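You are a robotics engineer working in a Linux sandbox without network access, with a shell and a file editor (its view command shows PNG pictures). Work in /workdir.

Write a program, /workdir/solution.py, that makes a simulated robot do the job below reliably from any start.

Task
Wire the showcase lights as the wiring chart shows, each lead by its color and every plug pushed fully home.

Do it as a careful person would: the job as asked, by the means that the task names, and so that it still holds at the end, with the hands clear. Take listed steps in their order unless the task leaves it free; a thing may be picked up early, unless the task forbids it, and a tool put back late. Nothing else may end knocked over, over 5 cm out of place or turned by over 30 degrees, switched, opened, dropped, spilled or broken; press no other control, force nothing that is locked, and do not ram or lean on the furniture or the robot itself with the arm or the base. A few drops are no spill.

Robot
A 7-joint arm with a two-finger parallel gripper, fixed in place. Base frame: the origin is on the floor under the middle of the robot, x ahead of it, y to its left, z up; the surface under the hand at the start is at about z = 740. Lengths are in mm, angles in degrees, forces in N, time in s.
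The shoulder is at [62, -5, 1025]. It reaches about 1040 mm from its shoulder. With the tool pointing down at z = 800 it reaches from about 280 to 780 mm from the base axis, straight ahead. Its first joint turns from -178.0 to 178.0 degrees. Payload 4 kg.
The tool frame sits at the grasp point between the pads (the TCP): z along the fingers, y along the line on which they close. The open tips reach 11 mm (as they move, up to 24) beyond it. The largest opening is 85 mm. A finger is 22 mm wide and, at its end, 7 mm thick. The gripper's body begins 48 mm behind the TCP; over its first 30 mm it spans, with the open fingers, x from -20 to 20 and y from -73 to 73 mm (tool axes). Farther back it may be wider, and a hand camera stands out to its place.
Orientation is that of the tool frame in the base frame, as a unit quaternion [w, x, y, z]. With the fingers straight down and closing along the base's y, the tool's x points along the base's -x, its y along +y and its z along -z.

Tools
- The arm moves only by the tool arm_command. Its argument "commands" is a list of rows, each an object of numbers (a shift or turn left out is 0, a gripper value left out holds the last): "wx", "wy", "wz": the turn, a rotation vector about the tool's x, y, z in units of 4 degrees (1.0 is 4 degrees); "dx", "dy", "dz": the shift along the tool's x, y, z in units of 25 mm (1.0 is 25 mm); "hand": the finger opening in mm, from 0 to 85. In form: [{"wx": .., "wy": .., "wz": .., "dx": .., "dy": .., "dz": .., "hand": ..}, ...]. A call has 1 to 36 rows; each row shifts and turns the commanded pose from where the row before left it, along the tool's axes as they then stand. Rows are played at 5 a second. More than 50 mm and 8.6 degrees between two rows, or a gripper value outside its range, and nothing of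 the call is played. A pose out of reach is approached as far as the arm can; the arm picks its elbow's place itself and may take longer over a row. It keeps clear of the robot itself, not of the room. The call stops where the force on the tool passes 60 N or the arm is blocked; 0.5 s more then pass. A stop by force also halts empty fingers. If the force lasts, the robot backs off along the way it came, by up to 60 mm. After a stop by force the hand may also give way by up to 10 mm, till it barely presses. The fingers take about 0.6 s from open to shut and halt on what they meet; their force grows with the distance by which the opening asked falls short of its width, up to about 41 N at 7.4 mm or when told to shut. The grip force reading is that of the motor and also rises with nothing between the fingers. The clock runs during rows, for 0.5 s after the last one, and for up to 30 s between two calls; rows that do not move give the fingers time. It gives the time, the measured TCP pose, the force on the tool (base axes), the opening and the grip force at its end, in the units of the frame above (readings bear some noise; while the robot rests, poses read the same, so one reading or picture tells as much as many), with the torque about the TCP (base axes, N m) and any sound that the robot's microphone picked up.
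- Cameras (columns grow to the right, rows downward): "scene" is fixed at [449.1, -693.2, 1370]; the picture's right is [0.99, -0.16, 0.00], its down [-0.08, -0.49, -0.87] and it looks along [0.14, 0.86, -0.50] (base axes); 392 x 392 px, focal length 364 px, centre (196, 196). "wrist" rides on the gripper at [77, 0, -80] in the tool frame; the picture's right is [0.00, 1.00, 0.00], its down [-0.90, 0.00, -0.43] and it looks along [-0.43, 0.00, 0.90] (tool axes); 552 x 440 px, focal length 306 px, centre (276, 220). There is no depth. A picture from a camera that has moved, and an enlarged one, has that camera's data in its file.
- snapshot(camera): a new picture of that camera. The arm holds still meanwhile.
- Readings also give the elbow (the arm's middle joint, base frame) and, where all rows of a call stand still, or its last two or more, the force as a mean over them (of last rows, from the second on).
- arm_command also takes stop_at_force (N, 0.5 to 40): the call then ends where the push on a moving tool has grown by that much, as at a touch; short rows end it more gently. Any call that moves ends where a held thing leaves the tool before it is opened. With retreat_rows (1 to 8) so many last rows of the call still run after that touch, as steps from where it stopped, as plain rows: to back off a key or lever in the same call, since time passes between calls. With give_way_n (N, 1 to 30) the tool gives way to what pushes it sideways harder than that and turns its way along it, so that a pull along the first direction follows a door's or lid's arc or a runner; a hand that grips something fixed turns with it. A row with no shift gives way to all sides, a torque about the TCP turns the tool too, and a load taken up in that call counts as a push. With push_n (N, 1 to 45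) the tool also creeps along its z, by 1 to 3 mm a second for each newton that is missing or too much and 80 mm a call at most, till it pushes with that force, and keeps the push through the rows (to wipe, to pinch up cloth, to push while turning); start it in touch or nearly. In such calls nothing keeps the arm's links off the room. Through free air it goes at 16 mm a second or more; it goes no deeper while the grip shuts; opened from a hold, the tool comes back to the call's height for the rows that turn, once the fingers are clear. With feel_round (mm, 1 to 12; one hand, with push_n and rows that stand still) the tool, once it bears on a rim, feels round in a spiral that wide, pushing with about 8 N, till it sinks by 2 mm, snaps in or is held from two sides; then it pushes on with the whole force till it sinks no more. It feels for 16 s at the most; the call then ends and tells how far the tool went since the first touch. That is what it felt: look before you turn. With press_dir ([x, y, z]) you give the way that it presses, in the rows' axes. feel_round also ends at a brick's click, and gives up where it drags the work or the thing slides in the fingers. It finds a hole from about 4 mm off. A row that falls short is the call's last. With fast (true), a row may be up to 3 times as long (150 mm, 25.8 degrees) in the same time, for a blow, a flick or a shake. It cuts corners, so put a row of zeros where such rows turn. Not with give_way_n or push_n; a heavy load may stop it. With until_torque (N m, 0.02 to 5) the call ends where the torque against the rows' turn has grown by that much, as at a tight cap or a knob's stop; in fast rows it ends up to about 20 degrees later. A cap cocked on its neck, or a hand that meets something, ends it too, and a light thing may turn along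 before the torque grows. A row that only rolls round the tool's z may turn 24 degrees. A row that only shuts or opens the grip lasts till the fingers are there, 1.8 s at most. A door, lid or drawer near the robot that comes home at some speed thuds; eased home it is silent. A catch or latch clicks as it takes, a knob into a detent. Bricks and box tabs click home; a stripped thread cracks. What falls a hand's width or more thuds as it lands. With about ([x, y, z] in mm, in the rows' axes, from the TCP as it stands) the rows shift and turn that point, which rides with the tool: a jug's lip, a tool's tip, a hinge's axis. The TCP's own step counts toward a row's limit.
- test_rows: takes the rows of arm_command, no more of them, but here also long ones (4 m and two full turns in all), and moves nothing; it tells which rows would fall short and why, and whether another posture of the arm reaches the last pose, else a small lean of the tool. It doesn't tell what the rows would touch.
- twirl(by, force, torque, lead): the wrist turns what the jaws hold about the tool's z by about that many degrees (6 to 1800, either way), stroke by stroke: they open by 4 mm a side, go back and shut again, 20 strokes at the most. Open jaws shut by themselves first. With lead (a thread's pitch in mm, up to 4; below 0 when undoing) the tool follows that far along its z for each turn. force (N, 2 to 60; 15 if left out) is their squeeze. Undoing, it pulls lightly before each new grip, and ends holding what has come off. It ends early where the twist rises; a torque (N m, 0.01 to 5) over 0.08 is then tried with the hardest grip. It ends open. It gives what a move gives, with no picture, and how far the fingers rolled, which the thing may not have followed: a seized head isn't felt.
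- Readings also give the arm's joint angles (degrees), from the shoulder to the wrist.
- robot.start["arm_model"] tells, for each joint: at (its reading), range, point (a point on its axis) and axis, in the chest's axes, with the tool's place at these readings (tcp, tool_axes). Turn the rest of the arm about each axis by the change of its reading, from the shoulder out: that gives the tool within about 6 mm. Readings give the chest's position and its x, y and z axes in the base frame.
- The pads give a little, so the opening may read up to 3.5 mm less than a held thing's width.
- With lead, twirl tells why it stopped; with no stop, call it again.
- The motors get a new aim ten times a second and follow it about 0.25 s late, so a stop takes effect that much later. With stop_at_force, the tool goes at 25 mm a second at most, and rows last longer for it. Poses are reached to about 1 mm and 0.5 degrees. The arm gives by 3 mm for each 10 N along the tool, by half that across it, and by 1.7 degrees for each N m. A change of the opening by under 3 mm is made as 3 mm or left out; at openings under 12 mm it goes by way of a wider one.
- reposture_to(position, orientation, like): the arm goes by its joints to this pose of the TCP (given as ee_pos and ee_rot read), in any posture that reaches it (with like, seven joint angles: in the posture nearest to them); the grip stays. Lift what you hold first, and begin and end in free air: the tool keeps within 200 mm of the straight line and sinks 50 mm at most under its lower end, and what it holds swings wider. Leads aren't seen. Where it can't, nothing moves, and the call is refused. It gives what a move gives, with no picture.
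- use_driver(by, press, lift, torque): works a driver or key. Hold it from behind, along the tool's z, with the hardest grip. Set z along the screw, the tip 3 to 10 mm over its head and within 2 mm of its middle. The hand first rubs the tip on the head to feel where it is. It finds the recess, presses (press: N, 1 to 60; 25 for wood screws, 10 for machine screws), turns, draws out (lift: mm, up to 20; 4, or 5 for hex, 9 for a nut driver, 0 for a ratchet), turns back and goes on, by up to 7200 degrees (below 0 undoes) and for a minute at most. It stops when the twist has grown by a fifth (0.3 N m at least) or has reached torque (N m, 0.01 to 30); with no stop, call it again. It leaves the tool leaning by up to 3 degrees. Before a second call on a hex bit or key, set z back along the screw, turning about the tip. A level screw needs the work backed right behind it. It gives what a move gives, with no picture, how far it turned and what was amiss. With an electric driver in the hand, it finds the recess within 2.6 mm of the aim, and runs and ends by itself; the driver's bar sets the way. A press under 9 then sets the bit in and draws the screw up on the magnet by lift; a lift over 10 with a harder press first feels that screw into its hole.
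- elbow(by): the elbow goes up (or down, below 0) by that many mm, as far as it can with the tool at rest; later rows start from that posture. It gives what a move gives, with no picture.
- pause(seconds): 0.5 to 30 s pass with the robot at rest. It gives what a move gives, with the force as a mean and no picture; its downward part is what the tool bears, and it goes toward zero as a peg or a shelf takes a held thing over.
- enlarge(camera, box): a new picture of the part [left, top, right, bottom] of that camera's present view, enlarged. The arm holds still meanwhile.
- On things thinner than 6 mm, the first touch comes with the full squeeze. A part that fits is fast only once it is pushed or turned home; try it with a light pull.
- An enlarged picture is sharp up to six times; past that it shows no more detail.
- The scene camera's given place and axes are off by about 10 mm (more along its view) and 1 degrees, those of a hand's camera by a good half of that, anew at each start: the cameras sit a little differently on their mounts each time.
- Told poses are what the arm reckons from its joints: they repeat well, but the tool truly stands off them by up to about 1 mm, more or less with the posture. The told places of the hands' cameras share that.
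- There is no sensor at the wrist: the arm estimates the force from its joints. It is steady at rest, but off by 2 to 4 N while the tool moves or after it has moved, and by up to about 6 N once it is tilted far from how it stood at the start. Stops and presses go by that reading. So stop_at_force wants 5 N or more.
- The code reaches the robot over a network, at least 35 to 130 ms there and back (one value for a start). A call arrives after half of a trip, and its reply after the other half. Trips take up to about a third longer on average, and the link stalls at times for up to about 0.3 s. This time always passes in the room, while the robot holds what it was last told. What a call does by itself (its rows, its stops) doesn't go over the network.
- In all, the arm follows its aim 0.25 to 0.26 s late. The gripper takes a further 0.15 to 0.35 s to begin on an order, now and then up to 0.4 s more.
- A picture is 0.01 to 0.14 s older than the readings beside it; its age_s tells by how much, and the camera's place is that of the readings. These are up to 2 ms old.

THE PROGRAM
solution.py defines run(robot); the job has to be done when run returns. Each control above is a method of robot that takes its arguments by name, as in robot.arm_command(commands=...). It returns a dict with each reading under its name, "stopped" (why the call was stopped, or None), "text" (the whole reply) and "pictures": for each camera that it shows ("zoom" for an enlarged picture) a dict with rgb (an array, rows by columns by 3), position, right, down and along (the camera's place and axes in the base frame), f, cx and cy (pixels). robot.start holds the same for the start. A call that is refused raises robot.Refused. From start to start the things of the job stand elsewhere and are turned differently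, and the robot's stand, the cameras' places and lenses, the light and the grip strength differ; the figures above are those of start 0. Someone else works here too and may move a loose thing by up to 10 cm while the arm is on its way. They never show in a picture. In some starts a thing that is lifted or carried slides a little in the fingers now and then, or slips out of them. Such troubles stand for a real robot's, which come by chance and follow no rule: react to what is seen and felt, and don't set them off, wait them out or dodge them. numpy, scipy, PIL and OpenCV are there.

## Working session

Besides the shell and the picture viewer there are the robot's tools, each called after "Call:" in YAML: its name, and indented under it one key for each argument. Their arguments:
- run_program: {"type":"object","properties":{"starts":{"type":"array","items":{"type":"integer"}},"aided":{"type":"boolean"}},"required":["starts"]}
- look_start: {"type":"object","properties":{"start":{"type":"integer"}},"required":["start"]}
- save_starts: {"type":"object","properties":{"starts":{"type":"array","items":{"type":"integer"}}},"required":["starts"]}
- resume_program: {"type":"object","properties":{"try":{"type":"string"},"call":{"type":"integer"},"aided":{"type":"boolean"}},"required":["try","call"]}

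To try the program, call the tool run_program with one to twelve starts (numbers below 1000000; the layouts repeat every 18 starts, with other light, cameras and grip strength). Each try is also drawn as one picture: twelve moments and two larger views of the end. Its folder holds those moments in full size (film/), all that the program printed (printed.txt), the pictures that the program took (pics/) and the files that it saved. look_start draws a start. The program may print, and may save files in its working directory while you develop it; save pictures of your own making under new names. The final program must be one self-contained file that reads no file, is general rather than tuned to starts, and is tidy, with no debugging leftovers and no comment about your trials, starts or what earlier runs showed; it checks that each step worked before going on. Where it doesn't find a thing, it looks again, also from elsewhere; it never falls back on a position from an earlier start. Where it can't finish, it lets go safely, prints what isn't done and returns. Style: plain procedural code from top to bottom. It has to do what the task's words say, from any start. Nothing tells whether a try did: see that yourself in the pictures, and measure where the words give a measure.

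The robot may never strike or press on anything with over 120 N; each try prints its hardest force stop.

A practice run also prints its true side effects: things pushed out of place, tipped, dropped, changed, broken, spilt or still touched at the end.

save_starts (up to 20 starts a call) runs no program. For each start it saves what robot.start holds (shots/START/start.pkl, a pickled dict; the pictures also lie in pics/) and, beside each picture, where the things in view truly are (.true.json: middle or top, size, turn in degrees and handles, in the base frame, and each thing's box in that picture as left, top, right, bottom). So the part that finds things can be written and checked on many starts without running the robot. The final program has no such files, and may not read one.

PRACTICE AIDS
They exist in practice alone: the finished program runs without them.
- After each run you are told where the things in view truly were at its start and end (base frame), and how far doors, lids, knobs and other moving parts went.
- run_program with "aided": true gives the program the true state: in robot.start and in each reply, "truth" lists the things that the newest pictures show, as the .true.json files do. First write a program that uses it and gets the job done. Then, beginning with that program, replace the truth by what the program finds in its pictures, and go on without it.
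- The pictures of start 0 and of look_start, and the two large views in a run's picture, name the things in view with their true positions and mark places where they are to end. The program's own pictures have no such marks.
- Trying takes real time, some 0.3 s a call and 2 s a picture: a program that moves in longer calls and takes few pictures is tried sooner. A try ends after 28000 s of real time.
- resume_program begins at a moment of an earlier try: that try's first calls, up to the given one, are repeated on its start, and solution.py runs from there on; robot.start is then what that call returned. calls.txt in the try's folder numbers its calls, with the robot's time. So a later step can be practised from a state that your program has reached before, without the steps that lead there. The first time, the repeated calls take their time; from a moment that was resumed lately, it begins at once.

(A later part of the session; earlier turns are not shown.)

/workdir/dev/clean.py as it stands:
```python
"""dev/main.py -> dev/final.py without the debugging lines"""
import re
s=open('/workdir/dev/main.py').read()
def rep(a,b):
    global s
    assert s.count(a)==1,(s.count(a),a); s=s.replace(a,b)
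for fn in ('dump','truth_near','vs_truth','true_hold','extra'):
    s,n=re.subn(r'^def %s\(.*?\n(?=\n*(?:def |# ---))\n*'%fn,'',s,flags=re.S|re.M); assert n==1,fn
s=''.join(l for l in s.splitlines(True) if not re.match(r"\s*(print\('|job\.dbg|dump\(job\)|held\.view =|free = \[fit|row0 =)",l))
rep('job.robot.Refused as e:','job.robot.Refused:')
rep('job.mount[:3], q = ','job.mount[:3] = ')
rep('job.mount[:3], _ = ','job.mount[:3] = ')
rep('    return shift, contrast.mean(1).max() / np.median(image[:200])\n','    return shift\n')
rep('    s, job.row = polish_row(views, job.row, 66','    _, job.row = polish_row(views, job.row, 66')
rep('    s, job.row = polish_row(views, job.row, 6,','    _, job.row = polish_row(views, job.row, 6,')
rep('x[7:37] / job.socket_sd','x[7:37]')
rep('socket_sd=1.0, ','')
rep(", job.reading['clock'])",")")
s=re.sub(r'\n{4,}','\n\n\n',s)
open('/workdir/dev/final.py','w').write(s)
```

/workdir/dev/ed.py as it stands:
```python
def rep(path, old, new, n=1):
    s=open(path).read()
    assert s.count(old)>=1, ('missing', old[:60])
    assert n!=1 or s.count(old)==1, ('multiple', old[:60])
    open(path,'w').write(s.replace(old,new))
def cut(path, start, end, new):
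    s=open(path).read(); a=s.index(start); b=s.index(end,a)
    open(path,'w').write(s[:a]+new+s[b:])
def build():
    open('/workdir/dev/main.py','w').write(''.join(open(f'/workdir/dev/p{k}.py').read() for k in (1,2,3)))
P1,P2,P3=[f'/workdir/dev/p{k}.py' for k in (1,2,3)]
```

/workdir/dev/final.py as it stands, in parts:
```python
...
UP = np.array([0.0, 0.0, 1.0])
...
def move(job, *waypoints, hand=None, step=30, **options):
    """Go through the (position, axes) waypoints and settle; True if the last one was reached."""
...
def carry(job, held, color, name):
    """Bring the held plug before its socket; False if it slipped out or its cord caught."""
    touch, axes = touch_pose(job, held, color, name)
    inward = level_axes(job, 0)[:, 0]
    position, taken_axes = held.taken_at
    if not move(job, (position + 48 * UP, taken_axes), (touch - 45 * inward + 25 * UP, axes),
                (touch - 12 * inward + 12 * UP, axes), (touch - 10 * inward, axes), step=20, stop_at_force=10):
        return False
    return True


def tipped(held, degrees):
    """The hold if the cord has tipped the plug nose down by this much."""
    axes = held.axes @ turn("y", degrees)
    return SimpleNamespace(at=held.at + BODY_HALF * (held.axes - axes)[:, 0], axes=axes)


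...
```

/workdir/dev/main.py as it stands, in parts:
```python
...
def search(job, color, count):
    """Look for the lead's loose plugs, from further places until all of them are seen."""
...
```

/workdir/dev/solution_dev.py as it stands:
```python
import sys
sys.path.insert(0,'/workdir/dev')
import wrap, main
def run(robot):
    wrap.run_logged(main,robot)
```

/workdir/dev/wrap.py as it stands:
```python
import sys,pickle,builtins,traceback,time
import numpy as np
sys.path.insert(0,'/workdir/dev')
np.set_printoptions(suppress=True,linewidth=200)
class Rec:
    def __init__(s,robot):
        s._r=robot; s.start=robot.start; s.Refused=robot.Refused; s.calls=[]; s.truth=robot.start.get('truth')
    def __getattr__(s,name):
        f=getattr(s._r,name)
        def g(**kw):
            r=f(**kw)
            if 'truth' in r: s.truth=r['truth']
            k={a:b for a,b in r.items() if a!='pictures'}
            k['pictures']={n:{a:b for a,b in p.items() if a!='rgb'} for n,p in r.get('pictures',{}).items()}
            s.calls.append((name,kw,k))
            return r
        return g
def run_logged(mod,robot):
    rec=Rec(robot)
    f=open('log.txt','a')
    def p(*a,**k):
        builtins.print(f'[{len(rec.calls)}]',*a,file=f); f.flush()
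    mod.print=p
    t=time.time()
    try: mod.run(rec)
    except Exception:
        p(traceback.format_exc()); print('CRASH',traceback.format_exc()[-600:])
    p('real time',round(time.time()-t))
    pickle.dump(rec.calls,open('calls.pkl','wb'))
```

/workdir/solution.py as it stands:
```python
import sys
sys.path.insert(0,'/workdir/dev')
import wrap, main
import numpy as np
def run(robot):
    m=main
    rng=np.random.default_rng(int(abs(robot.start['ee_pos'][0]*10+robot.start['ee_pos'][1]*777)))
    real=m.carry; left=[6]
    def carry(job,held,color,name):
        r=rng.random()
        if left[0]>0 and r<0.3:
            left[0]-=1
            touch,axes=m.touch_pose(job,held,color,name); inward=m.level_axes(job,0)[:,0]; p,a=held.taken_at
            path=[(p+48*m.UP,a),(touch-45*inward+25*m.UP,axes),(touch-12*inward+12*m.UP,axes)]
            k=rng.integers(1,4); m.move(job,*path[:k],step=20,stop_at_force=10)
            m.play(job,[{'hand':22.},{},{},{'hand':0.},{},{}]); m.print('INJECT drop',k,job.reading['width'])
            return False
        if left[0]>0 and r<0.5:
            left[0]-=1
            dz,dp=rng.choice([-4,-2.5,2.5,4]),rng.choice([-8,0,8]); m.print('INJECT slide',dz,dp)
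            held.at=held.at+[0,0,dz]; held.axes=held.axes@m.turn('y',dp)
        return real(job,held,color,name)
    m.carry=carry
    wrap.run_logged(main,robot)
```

```bash
cd /workdir && python3 - <<'EOF'
import sys; sys.path.insert(0,'/workdir/dev')
from ed import *
cut(P3,'    if not move(job, (position + 48 * UP, taken_axes)','def tipped','''    return move(job, (position + 48 * UP, taken_axes), (touch - 45 * inward + 25 * UP, axes),
                (touch - 12 * inward + 12 * UP, axes), (touch - 10 * inward, axes), step=20, stop_at_force=10)


''')
build()
EOF
python3 dev/clean.py && cp dev/final.py solution.py && python3 -c "import ast;ast.parse(open('solution.py').read())" && grep -n "^import\|^from\|open(" solution.py
```

```text
7:from types import SimpleNamespace
9:import cv2
10:import numpy as np
11:from scipy.optimize import least_squares
12:from scipy.spatial.transform import Rotation
```

Call:
run_program:
  starts: [1000,1001,1002,1003,1004,1005,1006,1007,1008,1009,1010,1011]

```text
start 1000: the program ran to its end; ended at 394 s after 197 calls; force stops 0; side effects: none; picture: runs/023_start1000/film.png
truly, at the start (base frame, mm): red lead middle [503.0, 180.0, 744.0]; red plug middle [508.0, 285.0, 746.0], turned -20.0 degrees; red plug middle [568.0, 262.0, 746.0], turned -20.0 degrees; blue lead middle [526.0, 84.0, 744.0]; blue plug middle [568.0, 180.0, 746.0], turned -41.0 degrees; blue plug middle [615.0, 137.0, 746.0], turned -42.0 degrees; yellow lead middle [659.0, 58.0, 744.0]; yellow plug middle [697.0, 155.0, 746.0], turned -39.0 degrees; yellow plug middle [747.0, 114.0, 746.0], turned -39.0 degrees; green lead middle [624.0, -107.0, 743.0]; green plug middle [709.0, -47.0, 746.0], turned -73.0 degrees;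 green plug middle [728.0, -108.0, 746.0], turned -72.0 degrees; sensor lead middle [330.0, 309.0, 743.0]; black plug middle [468.0, 314.0, 746.0], turned -42.0 degrees
truly, at the end (base frame, mm): red lead middle [423.0, 328.0, 757.0]; red plug middle [451.0, 437.0, 771.0], turned -45.0 degrees; red plug middle [529.0, 359.0, 771.0], turned -45.0 degrees; blue lead middle [568.0, 183.0, 757.0]; blue plug middle [599.0, 288.0, 771.0], turned -45.0 degrees; blue plug middle [673.0, 215.0, 771.0], turned -45.0 degrees; yellow lead middle [714.0, 53.0, 756.0]; yellow plug middle [704.0, 184.0, 771.0], turned -45.0 degrees; yellow plug middle [843.0, 44.0, 771.0], turned -45.0 degrees; green lead middle [785.0, -13.0, 760.0]; green plug middle [766.0, 121.0, 771.0], turned -45.0 degrees; green plug middle [918.0, -30.0, 771.0], turned -45.0 degrees; sensor lead middle [394.0, 319.0, 750.0]; black plug middle [566.0, 325.0, 771.0], turned -45.0 degrees; wiring chart middle [769.0, 443.0, 873.0], turned -56.0 degrees
All leads are plugged in.

start 1001: the program ran to its end; ended at 419 s after 210 calls; force stops 0; side effects: none; picture: runs/023_start1001/film.png
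truly, at the start (base frame, mm): red lead middle [338.0, 148.0, 744.0]; red plug middle [382.0, 243.0, 746.0], turned -43.0 degrees; red plug middle [429.0, 199.0, 746.0], turned -43.0 degrees; blue lead middle [565.0, 81.0, 743.0]; blue plug middle [561.0, 184.0, 746.0], turned -14.0 degrees; blue plug middle [623.0, 169.0, 746.0], turned -14.0 degrees; yellow lead middle [577.0, -39.0, 744.0]; yellow plug middle [606.0, 61.0, 746.0], turned -34.0 degrees; yellow plug middle [659.0, 26.0, 746.0], turned -34.0 degrees; green lead middle [678.0, -17.0, 743.0]; green plug middle [730.0, 75.0, 746.0], turned -51.0 degrees; green plug middle [770.0, 25.0, 746.0], turned -51.0 degrees; sensor lead middle [254.0, 328.0, 743.0]; black plug middle [386.0, 363.0, 746.0], turned -52.0 degrees
truly, at the end (base frame, mm): red lead middle [354.0, 327.0, 757.0]; red plug middle [380.0, 437.0, 771.0], turned -45.0 degrees; red plug middle [458.0, 359.0, 771.0], turned -45.0 degrees; blue lead middle [495.0, 186.0, 758.0]; blue plug middle [529.0, 288.0, 771.0], turned -45.0 degrees; blue plug middle [602.0, 215.0, 771.0], turned -45.0 degrees; yellow lead middle [643.0, 53.0, 757.0]; yellow plug middle [633.0, 184.0, 771.0], turned -45.0 degrees; yellow plug middle [773.0, 44.0, 771.0], turned -45.0 degrees; green lead middle [715.0, -13.0, 756.0]; green plug middle [696.0, 121.0, 771.0], turned -45.0 degrees; green plug middle [847.0, -30.0, 771.0], turned -45.0 degrees; sensor lead middle [324.0, 318.0, 750.0]; black plug middle [495.0, 325.0, 771.0], turned -45.0 degrees; wiring chart middle [758.0, 449.0, 873.0], turned -49.0 degrees
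All leads are plugged in.

start 1002: the program ran to its end; ended at 465 s after 223 calls; force stops 0; side effects: none; picture: runs/023_start1002/film.png
truly, at the start (base frame, mm): red lead middle [525.0, 185.0, 744.0]; red plug middle [544.0, 287.0, 746.0], turned -28.0 degrees; red plug middle [600.0, 257.0, 746.0], turned -28.0 degrees; blue lead middle [396.0, 137.0, 744.0]; blue plug middle [471.0, 209.0, 746.0], turned -64.0 degrees; blue plug middle [501.0, 149.0, 747.0], turned -65.0 degrees; yellow lead middle [541.0, -14.0, 744.0]; yellow plug middle [627.0, 44.0, 746.0], turned -74.0 degrees; yellow plug middle [645.0, -17.0, 746.0], turned -74.0 degrees; green lead middle [743.0, -78.0, 744.0]; green plug middle [756.0, 25.0, 746.0], turned -25.0 degrees; green plug middle [814.0, -3.0, 746.0], turned -25.0 degrees; sensor lead middle [317.0, 301.0, 743.0]; black plug middle [448.0, 286.0, 746.0], turned -42.0 degrees
truly, at the end (base frame, mm): red lead middle [424.0, 327.0, 757.0]; red plug middle [451.0, 437.0, 770.0], turned -45.0 degrees; red plug middle [529.0, 359.0, 771.0], turned -45.0 degrees; blue lead middle [568.0, 183.0, 756.0]; blue plug middle [599.0, 288.0, 771.0], turned -45.0 degrees; blue plug middle [673.0, 215.0, 771.0], turned -45.0 degrees; yellow lead middle [723.0, 46.0, 763.0]; yellow plug middle [704.0, 183.0, 771.0], turned -44.0 degrees; yellow plug middle [843.0, 44.0, 771.0], turned -45.0 degrees; green lead middle [793.0, 2.0, 766.0]; green plug middle [917.0, -30.0, 771.0], turned -46.0 degrees; green plug middle [767.0, 121.0, 771.0], turned -44.0 degrees; sensor lead middle [394.0, 319.0, 750.0]; black plug middle [566.0, 325.0, 771.0], turned -45.0 degrees
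All leads are plugged in.

start 1003: the program ran to its end; ended at 403 s after 202 calls; force stops 0; side effects: none; picture: runs/023_start1003/film.png
truly, at the start (base frame, mm): red lead middle [354.0, 254.0, 744.0]; red plug middle [438.0, 317.0, 746.0], turned -71.0 degrees; red plug middle [458.0, 256.0, 746.0], turned -71.0 degrees; blue lead middle [419.0, 143.0, 744.0]; blue plug middle [507.0, 198.0, 746.0], turned -76.0 degrees; blue plug middle [523.0, 136.0, 746.0], turned -76.0 degrees; yellow lead middle [535.0, 6.0, 744.0]; yellow plug middle [575.0, 102.0, 746.0], turned -41.0 degrees; yellow plug middle [624.0, 61.0, 746.0], turned -41.0 degrees; green lead middle [687.0, 20.0, 744.0]; green plug middle [671.0, 122.0, 746.0], turned -9.0 degrees; green plug middle [734.0, 112.0, 746.0], turned -9.0 degrees; sensor lead middle [284.0, 353.0, 743.0]; black plug middle [410.0, 372.0, 746.0], turned -37.0 degrees
truly, at the end (base frame, mm): red lead middle [388.0, 363.0, 757.0]; red plug middle [416.0, 472.0, 771.0], turned -45.0 degrees; red plug middle [493.0, 394.0, 770.0], turned -45.0 degrees; blue lead middle [531.0, 220.0, 757.0]; blue plug middle [564.0, 324.0, 771.0], turned -45.0 degrees; blue plug middle [638.0, 250.0, 771.0], turned -45.0 degrees; yellow lead middle [680.0, 87.0, 756.0]; yellow plug middle [669.0, 219.0, 771.0], turned -44.0 degrees; yellow plug middle [808.0, 80.0, 771.0], turned -45.0 degrees; green lead middle [747.0, 29.0, 756.0]; green plug middle [731.0, 157.0, 771.0], turned -45.0 degrees; green plug middle [882.0, 5.0, 770.0], turned -45.0 degrees; sensor lead middle [359.0, 354.0, 750.0]; black plug middle [530.0, 361.0, 771.0], turned -45.0 degrees; wiring chart middle [703.0, 524.0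, 873.0], turned -36.0 degrees
All leads are plugged in.

start 1004: the program ran to its end; ended at 410 s after 206 calls; force stops 0; side effects: none; picture: runs/023_start1004/film.png
truly, at the start (base frame, mm): red lead middle [408.0, 247.0, 744.0]; red plug middle [485.0, 318.0, 746.0], turned -65.0 degrees; red plug middle [512.0, 260.0, 746.0], turned -65.0 degrees; blue lead middle [468.0, 89.0, 744.0]; blue plug middle [549.0, 154.0, 746.0], turned -69.0 degrees; blue plug middle [572.0, 95.0, 746.0], turned -69.0 degrees; yellow lead middle [557.0, -47.0, 744.0]; yellow plug middle [607.0, 45.0, 746.0], turned -46.0 degrees; yellow plug middle [651.0, -1.0, 746.0], turned -46.0 degrees; green lead middle [664.0, -12.0, 744.0]; green plug middle [749.0, 48.0, 746.0], turned -73.0 degrees; green plug middle [768.0, -14.0, 746.0], turned -73.0 degrees; sensor lead middle [288.0, 296.0, 743.0]; black plug middle [410.0, 343.0, 746.0], turned -44.0 degrees; wiring chart middle [742.0, 376.0, 873.0], turned -40.0 degrees
truly, at the end (base frame, mm): red lead middle [389.0, 292.0, 757.0]; red plug middle [416.0, 401.0, 771.0], turned -45.0 degrees; red plug middle [493.0, 324.0, 771.0], turned -45.0 degrees; blue lead middle [532.0, 148.0, 756.0]; blue plug middle [564.0, 253.0, 771.0], turned -45.0 degrees; blue plug middle [638.0, 179.0, 771.0], turned -45.0 degrees; yellow lead middle [680.0, 15.0, 756.0]; yellow plug middle [669.0, 148.0, 771.0], turned -44.0 degrees; yellow plug middle [808.0, 9.0, 771.0], turned -45.0 degrees; green lead middle [747.0, -42.0, 756.0]; green plug middle [731.0, 86.0, 770.0], turned -45.0 degrees; green plug middle [882.0, -65.0, 771.0], turned -45.0 degrees; sensor lead middle [359.0, 283.0, 749.0];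 black plug middle [530.0, 290.0, 771.0], turned -45.0 degrees; wiring chart middle [742.0, 376.0, 873.0], turned -40.0 degrees
All leads are plugged in.

start 1005: the program ran to its end; ended at 372 s after 193 calls; force stops 0; side effects: none; picture: runs/023_start1005/film.png
truly, at the start (base frame, mm): red lead middle [378.0, -198.0, 744.0]; red plug middle [450.0, -122.0, 746.0], turned -62.0 degrees; red plug middle [481.0, -179.0, 746.0], turned -62.0 degrees; blue lead middle [332.0, -278.0, 744.0]; blue plug middle [429.0, -240.0, 747.0], turned -86.0 degrees; blue plug middle [433.0, -304.0, 746.0], turned -87.0 degrees; yellow lead middle [418.0, -556.0, 744.0]; yellow plug middle [475.0, -469.0, 746.0], turned -51.0 degrees; yellow plug middle [516.0, -519.0, 746.0], turned -51.0 degrees; green lead middle [225.0, -467.0, 740.0]; green plug middle [326.0, -446.0, 746.0], turned -96.0 degrees; green plug middle [319.0, -510.0, 746.0], turned -96.0 degrees; sensor lead middle [354.0, 1.0, 743.0]; black plug middle [464.0, -70.0, 746.0], turned -86.0 degrees
truly, at the end (base frame, mm): red lead middle [431.0, -68.0, 758.0]; red plug middle [528.0, -10.0, 771.0], turned -90.0 degrees; red plug middle [528.0, -120.0, 771.0], turned -90.0 degrees; blue lead middle [431.0, -271.0, 757.0]; blue plug middle [528.0, -220.0, 771.0], turned -90.0 degrees; blue plug middle [528.0, -324.0, 771.0], turned -90.0 degrees; yellow lead middle [442.0, -467.0, 757.0]; yellow plug middle [528.0, -368.0, 771.0], turned -90.0 degrees; yellow plug middle [528.0, -565.0, 771.0], turned -90.0 degrees; green lead middle [446.0, -563.0, 761.0]; green plug middle [528.0, -456.0, 771.0], turned -90.0 degrees; green plug middle [528.0, -670.0, 771.0], turned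 -90.0 degrees; sensor lead middle [404.0, -54.0, 750.0]; black plug middle [530.0, -170.0, 771.0], turned -90.0 degrees; wiring chart middle [812.0, -307.0, 873.0], turned -96.0 degrees
All leads are plugged in.

start 1006: the program ran to its end; ended at 433 s after 201 calls; force stops 0; side effects: none; picture: runs/023_start1006/film.png
truly, at the start (base frame, mm): red lead middle [487.0, 195.0, 744.0]; red plug middle [545.0, 282.0, 746.0], turned -52.0 degrees; red plug middle [585.0, 231.0, 746.0], turned -52.0 degrees; blue lead middle [667.0, 53.0, 744.0]; blue plug middle [694.0, 154.0, 746.0], turned -33.0 degrees; blue plug middle [748.0, 120.0, 746.0], turned -33.0 degrees; yellow lead middle [497.0, -32.0, 741.0]; yellow plug middle [551.0, 57.0, 746.0], turned -49.0 degrees; yellow plug middle [593.0, 8.0, 746.0], turned -49.0 degrees; green lead middle [675.0, -205.0, 741.0]; green plug middle [679.0, -102.0, 746.0], turned -20.0 degrees; green plug middle [739.0, -124.0, 746.0], turned -20.0 degrees; sensor lead middle [359.0, 296.0, 743.0]; black plug middle [485.0, 340.0, 746.0], turned -49.0 degrees
truly, at the end (base frame, mm): red lead middle [460.0, 292.0, 758.0]; red plug middle [486.0, 401.0, 771.0], turned -45.0 degrees; red plug middle [564.0, 324.0, 771.0], turned -45.0 degrees; blue lead middle [603.0, 148.0, 757.0]; blue plug middle [635.0, 253.0, 771.0], turned -45.0 degrees; blue plug middle [708.0, 179.0, 771.0], turned -45.0 degrees; yellow lead middle [752.0, 15.0, 756.0]; yellow plug middle [740.0, 148.0, 771.0], turned -45.0 degrees; yellow plug middle [879.0, 9.0, 771.0], turned -45.0 degrees; green lead middle [819.0, -48.0, 761.0]; green plug middle [802.0, 86.0, 771.0], turned -45.0 degrees; green plug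 middle [953.0, -65.0, 771.0], turned -45.0 degrees; sensor lead middle [430.0, 283.0, 750.0]; black plug middle [601.0, 290.0, 771.0], turned -45.0 degrees
All leads are plugged in.

start 1007: the program ran to its end; ended at 467 s after 236 calls; force stops 0; side effects: none; picture: runs/023_start1007/film.png
truly, at the start (base frame, mm): red lead middle [500.0, 145.0, 744.0]; red plug middle [527.0, 246.0, 746.0], turned -33.0 degrees; red plug middle [581.0, 211.0, 746.0], turned -33.0 degrees; blue lead middle [428.0, 57.0, 744.0]; blue plug middle [480.0, 147.0, 746.0], turned -48.0 degrees; blue plug middle [523.0, 100.0, 746.0], turned -48.0 degrees; yellow lead middle [575.0, -104.0, 744.0]; yellow plug middle [600.0, -3.0, 746.0], turned -32.0 degrees; yellow plug middle [654.0, -37.0, 746.0], turned -32.0 degrees; green lead middle [697.0, -182.0, 744.0]; green plug middle [716.0, -81.0, 746.0], turned -29.0 degrees; green plug middle [773.0, -112.0, 746.0], turned -29.0 degrees; sensor lead middle [319.0, 229.0, 743.0]; black plug middle [450.0, 214.0, 746.0], turned -41.0 degrees
truly, at the end (base frame, mm): red lead middle [423.0, 257.0, 758.0]; red plug middle [451.0, 366.0, 771.0], turned -45.0 degrees; red plug middle [529.0, 288.0, 771.0], turned -45.0 degrees; blue lead middle [568.0, 113.0, 757.0]; blue plug middle [599.0, 218.0, 771.0], turned -45.0 degrees; blue plug middle [673.0, 144.0, 771.0], turned -45.0 degrees; yellow lead middle [713.0, -18.0, 757.0]; yellow plug middle [704.0, 113.0, 771.0], turned -45.0 degrees; yellow plug middle [843.0, -26.0, 771.0], turned -46.0 degrees; green lead middle [785.0, -82.0, 757.0]; green plug middle [766.0, 51.0, 771.0], turned -45.0 degrees; green plug middle [918.0, -101.0,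 771.0], turned -45.0 degrees; sensor lead middle [394.0, 248.0, 750.0]; black plug middle [566.0, 255.0, 771.0], turned -45.0 degrees; wiring chart middle [744.0, 382.0, 873.0], turned -61.0 degrees
All leads are plugged in.

start 1008: the program ran to its end; ended at 348 s after 184 calls; force stops 0; side effects: none; picture: runs/023_start1008/film.png
truly, at the start (base frame, mm): red lead middle [440.0, 119.0, 744.0]; red plug middle [492.0, 209.0, 746.0], turned -48.0 degrees; red plug middle [535.0, 162.0, 746.0], turned -48.0 degrees; blue lead middle [527.0, 86.0, 744.0]; blue plug middle [593.0, 166.0, 746.0], turned -57.0 degrees; blue plug middle [627.0, 112.0, 746.0], turned -57.0 degrees; yellow lead middle [576.0, -85.0, 744.0]; yellow plug middle [658.0, -21.0, 746.0], turned -70.0 degrees; yellow plug middle [680.0, -82.0, 746.0], turned -70.0 degrees; green lead middle [691.0, -80.0, 744.0]; green plug middle [713.0, 22.0, 746.0], turned -30.0 degrees; green plug middle [769.0, -11.0, 746.0], turned -30.0 degrees; sensor lead middle [331.0, 250.0, 743.0]; black plug middle [465.0, 277.0, 746.0], turned -39.0 degrees
truly, at the end (base frame, mm): red lead middle [424.0, 257.0, 758.0]; red plug middle [451.0, 366.0, 771.0], turned -45.0 degrees; red plug middle [529.0, 288.0, 771.0], turned -45.0 degrees; blue lead middle [568.0, 112.0, 757.0]; blue plug middle [599.0, 218.0, 771.0], turned -45.0 degrees; blue plug middle [673.0, 144.0, 771.0], turned -45.0 degrees; yellow lead middle [716.0, -20.0, 756.0]; yellow plug middle [704.0, 113.0, 771.0], turned -44.0 degrees; yellow plug middle [843.0, -26.0, 771.0], turned -45.0 degrees; green lead middle [783.0, -77.0, 757.0]; green plug middle [766.0, 51.0, 771.0], turned -45.0 degrees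; green plug middle [918.0, -101.0, 771.0], turned -45.0 degrees; sensor lead middle [394.0, 248.0, 750.0]; black plug middle [566.0, 254.0, 771.0], turned -45.0 degrees; wiring chart middle [804.0, 325.0, 873.0], turned -55.0 degrees
All leads are plugged in.

start 1009: the program ran to its end; ended at 397 s after 197 calls; force stops 0; side effects: none; picture: runs/023_start1009/film.png
truly, at the start (base frame, mm): red lead middle [415.0, 179.0, 744.0]; red plug middle [491.0, 251.0, 746.0], turned -65.0 degrees; red plug middle [519.0, 193.0, 746.0], turned -65.0 degrees; blue lead middle [527.0, 68.0, 744.0]; blue plug middle [558.0, 168.0, 746.0], turned -35.0 degrees; blue plug middle [610.0, 132.0, 746.0], turned -35.0 degrees; yellow lead middle [519.0, -90.0, 743.0]; yellow plug middle [544.0, 11.0, 746.0], turned -32.0 degrees; yellow plug middle [598.0, -23.0, 746.0], turned -32.0 degrees; green lead middle [718.0, -179.0, 744.0]; green plug middle [720.0, -75.0, 746.0], turned -19.0 degrees; green plug middle [780.0, -96.0, 746.0], turned -19.0 degrees; sensor lead middle [276.0, 276.0, 743.0]; black plug middle [402.0, 281.0, 746.0], turned -45.0 degrees
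truly, at the end (base frame, mm): red lead middle [389.0, 292.0, 758.0]; red plug middle [416.0, 401.0, 771.0], turned -45.0 degrees; red plug middle [493.0, 324.0, 771.0], turned -45.0 degrees; blue lead middle [532.0, 148.0, 757.0]; blue plug middle [564.0, 253.0, 771.0], turned -45.0 degrees; blue plug middle [638.0, 179.0, 771.0], turned -45.0 degrees; yellow lead middle [678.0, 18.0, 757.0]; yellow plug middle [669.0, 148.0, 771.0], turned -45.0 degrees; yellow plug middle [808.0, 9.0, 771.0], turned -45.0 degrees; green lead middle [749.0, -48.0, 761.0]; green plug middle [731.0, 86.0, 771.0], turned -45.0 degrees; green plug middle [882.0, -65.0, 771.0], turned -45.0 degrees; sensor lead middle [360.0, 283.0, 750.0]; black plug middle [530.0, 290.0, 771.0], turned -45.0 degrees; wiring chart middle [697.0, 443.0, 873.0], turned -29.0 degrees
All leads are plugged in.

start 1010: the program ran to its end; ended at 437 s after 221 calls; force stops 0; side effects: none; picture: runs/023_start1010/film.png
truly, at the start (base frame, mm): red lead middle [472.0, 250.0, 744.0]; red plug middle [502.0, 352.0, 746.0], turned -33.0 degrees; red plug middle [553.0, 314.0, 746.0], turned -32.0 degrees; blue lead middle [535.0, 202.0, 745.0]; blue plug middle [635.0, 238.0, 746.0], turned -84.0 degrees; blue plug middle [630.0, 196.0, 746.0], turned -71.0 degrees; yellow lead middle [525.0, 14.0, 744.0]; yellow plug middle [581.0, 102.0, 746.0], turned -50.0 degrees; yellow plug middle [622.0, 53.0, 746.0], turned -50.0 degrees; green lead middle [604.0, -94.0, 743.0]; green plug middle [678.0, -21.0, 746.0], turned -63.0 degrees; green plug middle [707.0, -78.0, 746.0], turned -63.0 degrees; sensor lead middle [281.0, 351.0, 743.0]; black plug middle [414.0, 359.0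, 746.0], turned -50.0 degrees
truly, at the end (base frame, mm): red lead middle [389.0, 363.0, 758.0]; red plug middle [416.0, 472.0, 771.0], turned -44.0 degrees; red plug middle [493.0, 394.0, 771.0], turned -45.0 degrees; blue lead middle [533.0, 218.0, 757.0]; blue plug middle [564.0, 324.0, 771.0], turned -45.0 degrees; blue plug middle [638.0, 250.0, 771.0], turned -45.0 degrees; yellow lead middle [678.0, 88.0, 755.0]; yellow plug middle [669.0, 219.0, 771.0], turned -45.0 degrees; yellow plug middle [808.0, 79.0, 770.0], turned -45.0 degrees; green lead middle [749.0, 22.0, 759.0]; green plug middle [731.0, 157.0, 771.0], turned -45.0 degrees; green plug middle [882.0, 5.0, 771.0], turned -45.0 degrees; sensor lead middle [360.0, 353.0, 750.0]; black plug middle [530.0, 360.0, 771.0], turned -45.0 degrees
All leads are plugged in.

start 1011: the program ran to its end; ended at 582 s after 316 calls; force stops 0; side effects: none; picture: runs/023_start1011/film.png
truly, at the start (base frame, mm): red lead middle [290.0, 202.0, 744.0]; red plug middle [341.0, 293.0, 746.0], turned -48.0 degrees; red plug middle [385.0, 245.0, 746.0], turned -48.0 degrees; blue lead middle [410.0, 191.0, 744.0]; blue plug middle [438.0, 291.0, 746.0], turned -33.0 degrees; blue plug middle [491.0, 256.0, 746.0], turned -33.0 degrees; yellow lead middle [463.0, 99.0, 744.0]; yellow plug middle [559.0, 141.0, 746.0], turned -84.0 degrees; yellow plug middle [566.0, 78.0, 746.0], turned -84.0 degrees; green lead middle [514.0, -74.0, 743.0]; green plug middle [602.0, -19.0, 746.0], turned -76.0 degrees; green plug middle [618.0, -81.0, 746.0], turned -76.0 degrees; sensor lead middle [207.0, 349.0, 743.0]; black plug middle [336.0, 357.0, 746.0], turned -46.0 degrees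; wiring chart middle [609.0, 536.0, 873.0], turned -39.0 degrees
truly, at the end (base frame, mm): red lead middle [318.0, 363.0, 757.0]; red plug middle [345.0, 472.0, 771.0], turned -45.0 degrees; red plug middle [423.0, 394.0, 771.0], turned -45.0 degrees; blue lead middle [462.0, 219.0, 757.0]; blue plug middle [493.0, 324.0, 771.0], turned -45.0 degrees; blue plug middle [567.0, 250.0, 771.0], turned -45.0 degrees; yellow lead middle [607.0, 88.0, 756.0]; yellow plug middle [598.0, 219.0, 771.0], turned -45.0 degrees; yellow plug middle [737.0, 80.0, 771.0], turned -45.0 degrees; green lead middle [678.0, 23.0, 759.0]; green plug middle [660.0, 157.0, 771.0], turned -44.0 degrees; green plug middle [812.0, 5.0, 771.0], turned -45.0 degrees; sensor lead middle [289.0, 353.0, 750.0]; black plug middle [460.0, 361.0, 771.0], turned -45.0 degrees; wiring chart middle [609.0, 536.0, 873.0], turned -39.0 degrees
All leads are plugged in.
```

View /workdir/runs/023_start1011/film.png

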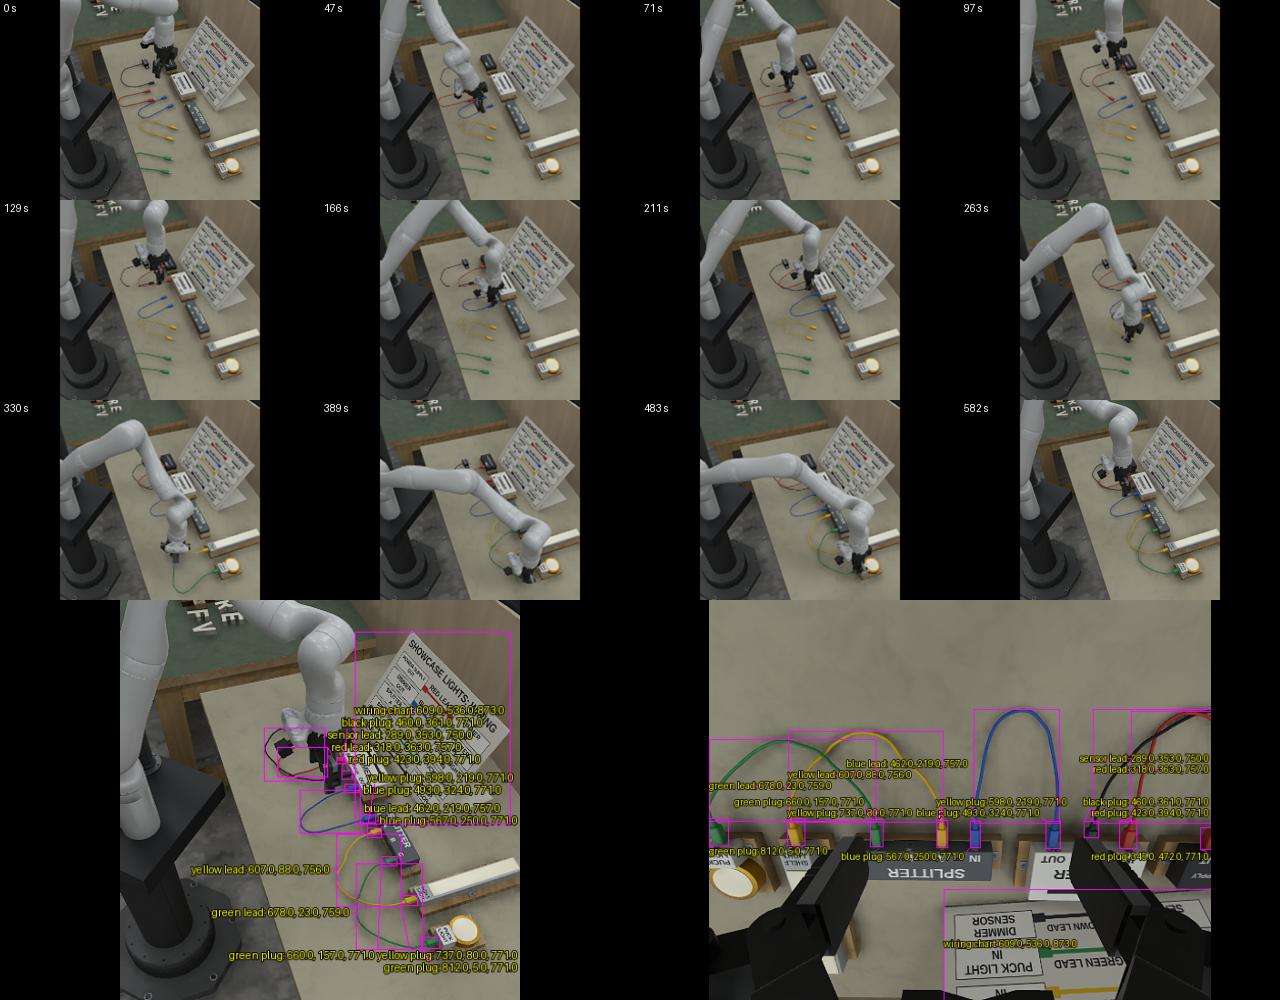

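```bash
cd /workdir && ls runs/023_start1011 | head; for d in runs/023_*; do echo $d zooms $(ls $d/pics/*zoom.png | wc -l) wrist $(ls $d/pics/*wrist.png | wc -l); done; ls runs/023_start1011/pics/*.png | sed 's/.*\///; s/.png//' | tr '\n' ' '
```

```text
calls.txt
film
film.png
pics
printed.txt
solution.py
runs/023_start1000 zooms 19 wrist 43
runs/023_start1001 zooms 20 wrist 45
runs/023_start1002 zooms 21 wrist 47
runs/023_start1003 zooms 18 wrist 45
runs/023_start1004 zooms 19 wrist 45
runs/023_start1005 zooms 18 wrist 43
runs/023_start1006 zooms 19 wrist 45
runs/023_start1007 zooms 22 wrist 49
runs/023_start1008 zooms 18 wrist 41
runs/023_start1009 zooms 19 wrist 43
runs/023_start1010 zooms 18 wrist 49
runs/023_start1011 zooms 24 wrist 74
000_scene 000_wrist 009_wrist 012_wrist 014_wrist 016_wrist 019_wrist 021_wrist 023_wrist 026_wrist 029_wrist 032_wrist 034_wrist 039_zoom 042_zoom 051_wrist 053_wrist 058_zoom 061_zoom 070_wrist 072_wrist 075_wrist 079_zoom 082_zoom 090_wrist 092_wrist 097_zoom 100_zoom 108_wrist 110_wrist 112_wrist 117_zoom 120_zoom 128_wrist 130_wrist 132_wrist 137_zoom 139_zoom 147_wrist 149_wrist 154_zoom 156_zoom 164_wrist 166_wrist 171_zoom 173_zoom 181_wrist 183_wrist 188_zoom 190_zoom 198_wrist 200_wrist 202_wrist 204_wrist 206_wrist 208_wrist 210_wrist 212_wrist 215_wrist 229_wrist 231_wrist 235_zoom 237_zoom 245_wrist 247_wrist 249_wrist 251_wrist 253_wrist 256_wrist 258_wrist 260_wrist 262_wrist 276_wrist 278_wrist 282_zoom 284_zoom 292_wrist 294_wrist 296_wrist 298_wrist 300_wrist 302_wrist 304_wrist 306_wrist 308_wrist 322_wrist 324_wrist 329_zoom 331_zoom 338_wrist 340_wrist 343_wrist 345_wrist 347_wrist 349_wrist 351_wrist 353_wrist 355_wrist 357_wrist 
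```

```bash
cd /workdir && cp solution.py dev/final_v023.py && cp dev/solution_dev.py solution.py
```

```text
(no output)
```

Call:
run_program:
  starts: [1011]
  aided: true

```text
start 1011: the program ran to its end; ended at 512 s after 272 calls; force stops 0; side effects: none; picture: runs/024_start1011/film.png
truly, at the start (base frame, mm): red lead middle [290.0, 202.0, 744.0]; red plug middle [341.0, 293.0, 746.0], turned -48.0 degrees; red plug middle [385.0, 245.0, 746.0], turned -48.0 degrees; blue lead middle [410.0, 191.0, 744.0]; blue plug middle [438.0, 291.0, 746.0], turned -33.0 degrees; blue plug middle [491.0, 256.0, 746.0], turned -33.0 degrees; yellow lead middle [463.0, 99.0, 744.0]; yellow plug middle [559.0, 141.0, 746.0], turned -84.0 degrees; yellow plug middle [566.0, 78.0, 746.0], turned -84.0 degrees; green lead middle [514.0, -74.0, 743.0]; green plug middle [602.0, -19.0, 746.0], turned -76.0 degrees; green plug middle [618.0, -81.0, 746.0], turned -76.0 degrees; sensor lead middle [207.0, 349.0, 743.0]; black plug middle [336.0, 357.0, 746.0], turned -46.0 degrees; wiring chart middle [609.0, 536.0, 873.0], turned -39.0 degrees
truly, at the end (base frame, mm): red lead middle [318.0, 363.0, 757.0]; red plug middle [345.0, 472.0, 771.0], turned -45.0 degrees; red plug middle [423.0, 394.0, 771.0], turned -45.0 degrees; blue lead middle [461.0, 219.0, 757.0]; blue plug middle [493.0, 324.0, 771.0], turned -45.0 degrees; blue plug middle [567.0, 250.0, 771.0], turned -45.0 degrees; yellow lead middle [607.0, 88.0, 756.0]; yellow plug middle [598.0, 219.0, 771.0], turned -45.0 degrees; yellow plug middle [737.0, 80.0, 771.0], turned -45.0 degrees; green lead middle [678.0, 23.0, 760.0]; green plug middle [660.0, 157.0,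 771.0], turned -45.0 degrees; green plug middle [812.0, 5.0, 771.0], turned -45.0 degrees; sensor lead middle [289.0, 353.0, 750.0]; black plug middle [460.0, 361.0, 771.0], turned -45.0 degrees; wiring chart middle [609.0, 536.0, 873.0], turned -39.0 degrees
```

```bash
cd /workdir && cp dev/final_v023.py solution.py; grep "seated\|amiss\|pulled\|fit\|dev" runs/024_start1011/log.txt | grep -v hover | cut -c1-200; python3 - <<'EOF'
import glob,re,collections,numpy as np
D=collections.defaultdict(list)
for f in sorted(glob.glob('/workdir/runs/0[12]*/log.txt')):
    for l in open(f):
        m=re.search(r"seated (.*?) \[\s*(-?[\d.]+)\s+(\S+)\s+\S+\s+(\S+)\s+\S+\s+(\S+?)\s*\] (\d+) ([\d.]+) top (\d+)",l)
        if m and int(m.group(8))>50 and '_start202' not in f and '014_' not in f: D[m.group(1)].append([float(m.group(k)) for k in (2,3,4,5,6,7)])
for k,v in D.items():
    v=np.array(v); print(k,len(v),'x',np.percentile(v[:,0],[0,5,50,95,100]).round(1),'fitting',np.percentile(v[:,4],[0,5,50]).round())
EOF
```

```text
[21] fit [351.83 482.06 773.65  45.38] [-3.83  6.33  0.33 -0.79 -0.1  -0.35] [2, 3, 2, 0, 3, 3, 3, 2, 2, 1] [21.   21.    0.06  0.13] [103.2, 15.1, 64.1, 121.9, 158.5, -43.2, 19.0]
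[21] dev [0.9 0.3 0.3] dist 762.0
[166] seated power supply OUT [ 1.43 -1.54  0.    0.49  0.    0.37] 73 0.79 top 117 ('err', [-2.2, 1.3, 2.7], 0, 'tilt', 91, 'z', 771.0)
[168] seated dimmer IN [ 0.76 -1.27  0.    0.41  0.    0.09] 80 0.87 top 117 ('err', [-1.7, 2.1, 2.9], 0, 'tilt', 91, 'z', 771.0)
[170] seated dimmer SENSOR [ 1.03 -1.47  0.    0.23 -0.    1.02] 65 0.71 top 117 ('err', [-1.8, 1.8, 2.8], 0, 'tilt', 91, 'z', 771.0)
[172] seated dimmer OUT [ 0.64 -1.47  0.    0.2   0.   -0.1 ] 79 0.86 top 117 ('err', [-0.9, 1.5, 2.6], 0, 'tilt', 91, 'z', 771.0)
[174] seated splitter IN [-0.05 -1.89  0.    0.66 -0.    0.11] 74 0.8 top 117 ('err', [-0.4, 2.4, 2.9], 0, 'tilt', 91, 'z', 771.0)
[176] seated splitter A [ 0.11 -1.87  0.    1.04  0.   -0.3 ] 61 0.66 top 117 ('err', [0.0, 2.3, 2.8], 0, 'tilt', 90, 'z', 771.0)
[178] seated splitter C [-0.75 -1.89  0.    0.07 -0.    0.24] 73 0.79 top 117 ('err', [0.9, 2.0, 2.6], 0, 'tilt', 91, 'z', 771.0)
[180] seated shelf light IN [-0.19 -2.22  0.    0.26  0.    0.37] 54 0.59 top 117 ('err', [1.5, 2.0, 2.4], 0, 'tilt', 90, 'z', 771.0)
[182] seated puck light IN [-1.48 -1.32  0.    3.85 -0.    1.99] 65 0.76 top 117 ('err', [1.8, 2.3, 2.3], 0, 'tilt', 91, 'z', 771.0)
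[182] amiss ['puck light IN']
[188] pulled out 13.2 [-0.3, -1.0, 0.1] ['mean force: [-0.33, -1.02, 0.07]', 'heard: pop']
[210] seated power supply OUT [ 1.22 -1.48  0.    0.57  0.    0.13] 71 0.76 top 117 ('err', [-2.2, 1.3, 2.7], 0, 'tilt', 91, 'z', 771.0)
[212] seated dimmer IN [ 0.39 -1.52  0.    0.48  0.    0.34] 79 0.86 top 117 ('err', [-1.7, 2.1, 2.9], 0, 'tilt', 91, 'z', 771.0)
[214] seated dimmer SENSOR [ 0.51 -1.76  0.    0.3  -0.    0.47] 70 0.76 top 117 ('err', [-1.8, 1.8, 2.8], 0, 'tilt', 91, 'z', 771.0)
[216] seated dimmer OUT [ 0.42 -1.62  0.    0.37  0.   -0.11] 80 0.87 top 117 ('err', [-0.9, 1.5, 2.6], 0, 'tilt', 91, 'z', 771.0)
[218] seated splitter IN [ 0.41 -1.54  0.    1.04 -0.    0.56] 75 0.82 top 117 ('err', [-0.4, 2.4, 2.9], 0, 'tilt', 91, 'z', 771.0)
[220] seated splitter A [ 0.68 -1.87  0.    0.6   0.   -0.62] 54 0.59 top 117 ('err', [0.0, 2.3, 2.8], 0, 'tilt', 90, 'z', 771.0)
[222] seated splitter C [-0.58 -1.78  0.   -0.29 -0.    0.24] 74 0.8 top 117 ('err', [0.9, 2.0, 2.6], 0, 'tilt', 90, 'z', 771.0)
[224] seated shelf light IN [-0.11 -2.18  0.    0.31  0.    0.12] 53 0.58 top 117 ('err', [1.5, 2.0, 2.4], 0, 'tilt', 90, 'z', 771.0)
[226] seated puck light IN [-1.44 -1.45  0.    2.71  0.    1.91] 68 0.8 top 117 ('err', [1.8, 2.3, 2.3], 0, 'tilt', 91, 'z', 771.0)
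[226] amiss ['puck light IN']
[232] pulled out 12.8 [-0.4, -0.1, 0.9] ['mean force: [-0.43, -0.1, 0.79]', 'heard: pop']
[254] seated power supply OUT [ 1.33 -1.52  0.    0.41  0.    0.37] 74 0.8 top 117 ('err', [-2.2, 1.3, 2.7], 0, 'tilt', 91, 'z', 771.0)
[256] seated dimmer IN [ 0.66 -1.27  0.    0.78  0.    0.57] 77 0.84 top 117 ('err', [-1.7, 2.1, 2.9], 0, 'tilt', 91, 'z', 771.0)
[258] seated dimmer SENSOR [ 0.93 -1.31 -0.    2.57 -0.    0.28] 65 0.76 top 117 ('err', [-1.8, 1.8, 2.8], 0, 'tilt', 91, 'z', 771.0)
[260] seated dimmer OUT [ 0.26 -1.68  0.    0.69 -0.   -0.08] 79 0.86 top 117 ('err', [-0.9, 1.5, 2.6], 0, 'tilt', 91, 'z', 771.0)
[262] seated splitter IN [ 0.19 -1.7   0.    0.9  -0.    0.42] 73 0.79 top 117 ('err', [-0.4, 2.4, 2.9], 0, 'tilt', 91, 'z', 771.0)
[264] seated splitter A [-0.06 -1.81  0.    0.52 -0.   -0.35] 49 0.53 top 117 ('err', [0.0, 2.3, 2.8], 0, 'tilt', 90, 'z', 771.0)
[266] seated splitter C [-0.65 -1.94  0.    0.23 -0.    0.24] 78 0.85 top 117 ('err', [0.9, 2.0, 2.6], 0, 'tilt', 90, 'z', 771.0)
[268] seated shelf light IN [-0.56 -2.26  0.    0.71 -0.    0.36] 57 0.62 top 117 ('err', [1.5, 2.0, 2.4], 0, 'tilt', 90, 'z', 771.0)
[270] seated puck light IN [-1.   -1.25  0.    2.68 -0.    1.48] 66 0.78 top 117 ('err', [1.8, 2.3, 2.3], 0, 'tilt', 89, 'z', 771.0)
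[270] amiss []
power supply OUT 56 x [-1.4 -0.   0.7  1.2  1.4] fitting [37. 40. 58.]
dimmer IN 54 x [-0.2  0.1  0.6  0.9  1.1] fitting [37. 46. 70.]
dimmer SENSOR 47 x [0.1 0.5 1.1 1.7 2.7] fitting [51. 64. 70.]
dimmer OUT 57 x [0.2 0.3 0.9 1.3 1.6] fitting [70. 71. 79.]
splitter IN 57 x [-0.   0.3  0.9  1.3  1.6] fitting [51. 53. 62.]
splitter A 57 x [-0.1  0.6  1.1  1.6  1.7] fitting [22. 25. 30.]
splitter C 57 x [-0.8 -0.6  0.9  1.4  1.8] fitting [52. 58. 65.]
shelf light IN 56 x [-0.6  0.1  1.1  1.8  3. ] fitting [44. 46. 52.]
puck light IN 57 x [-1.5 -0.5  0.7  1.7  2.6] fitting [53. 57. 62.]
```

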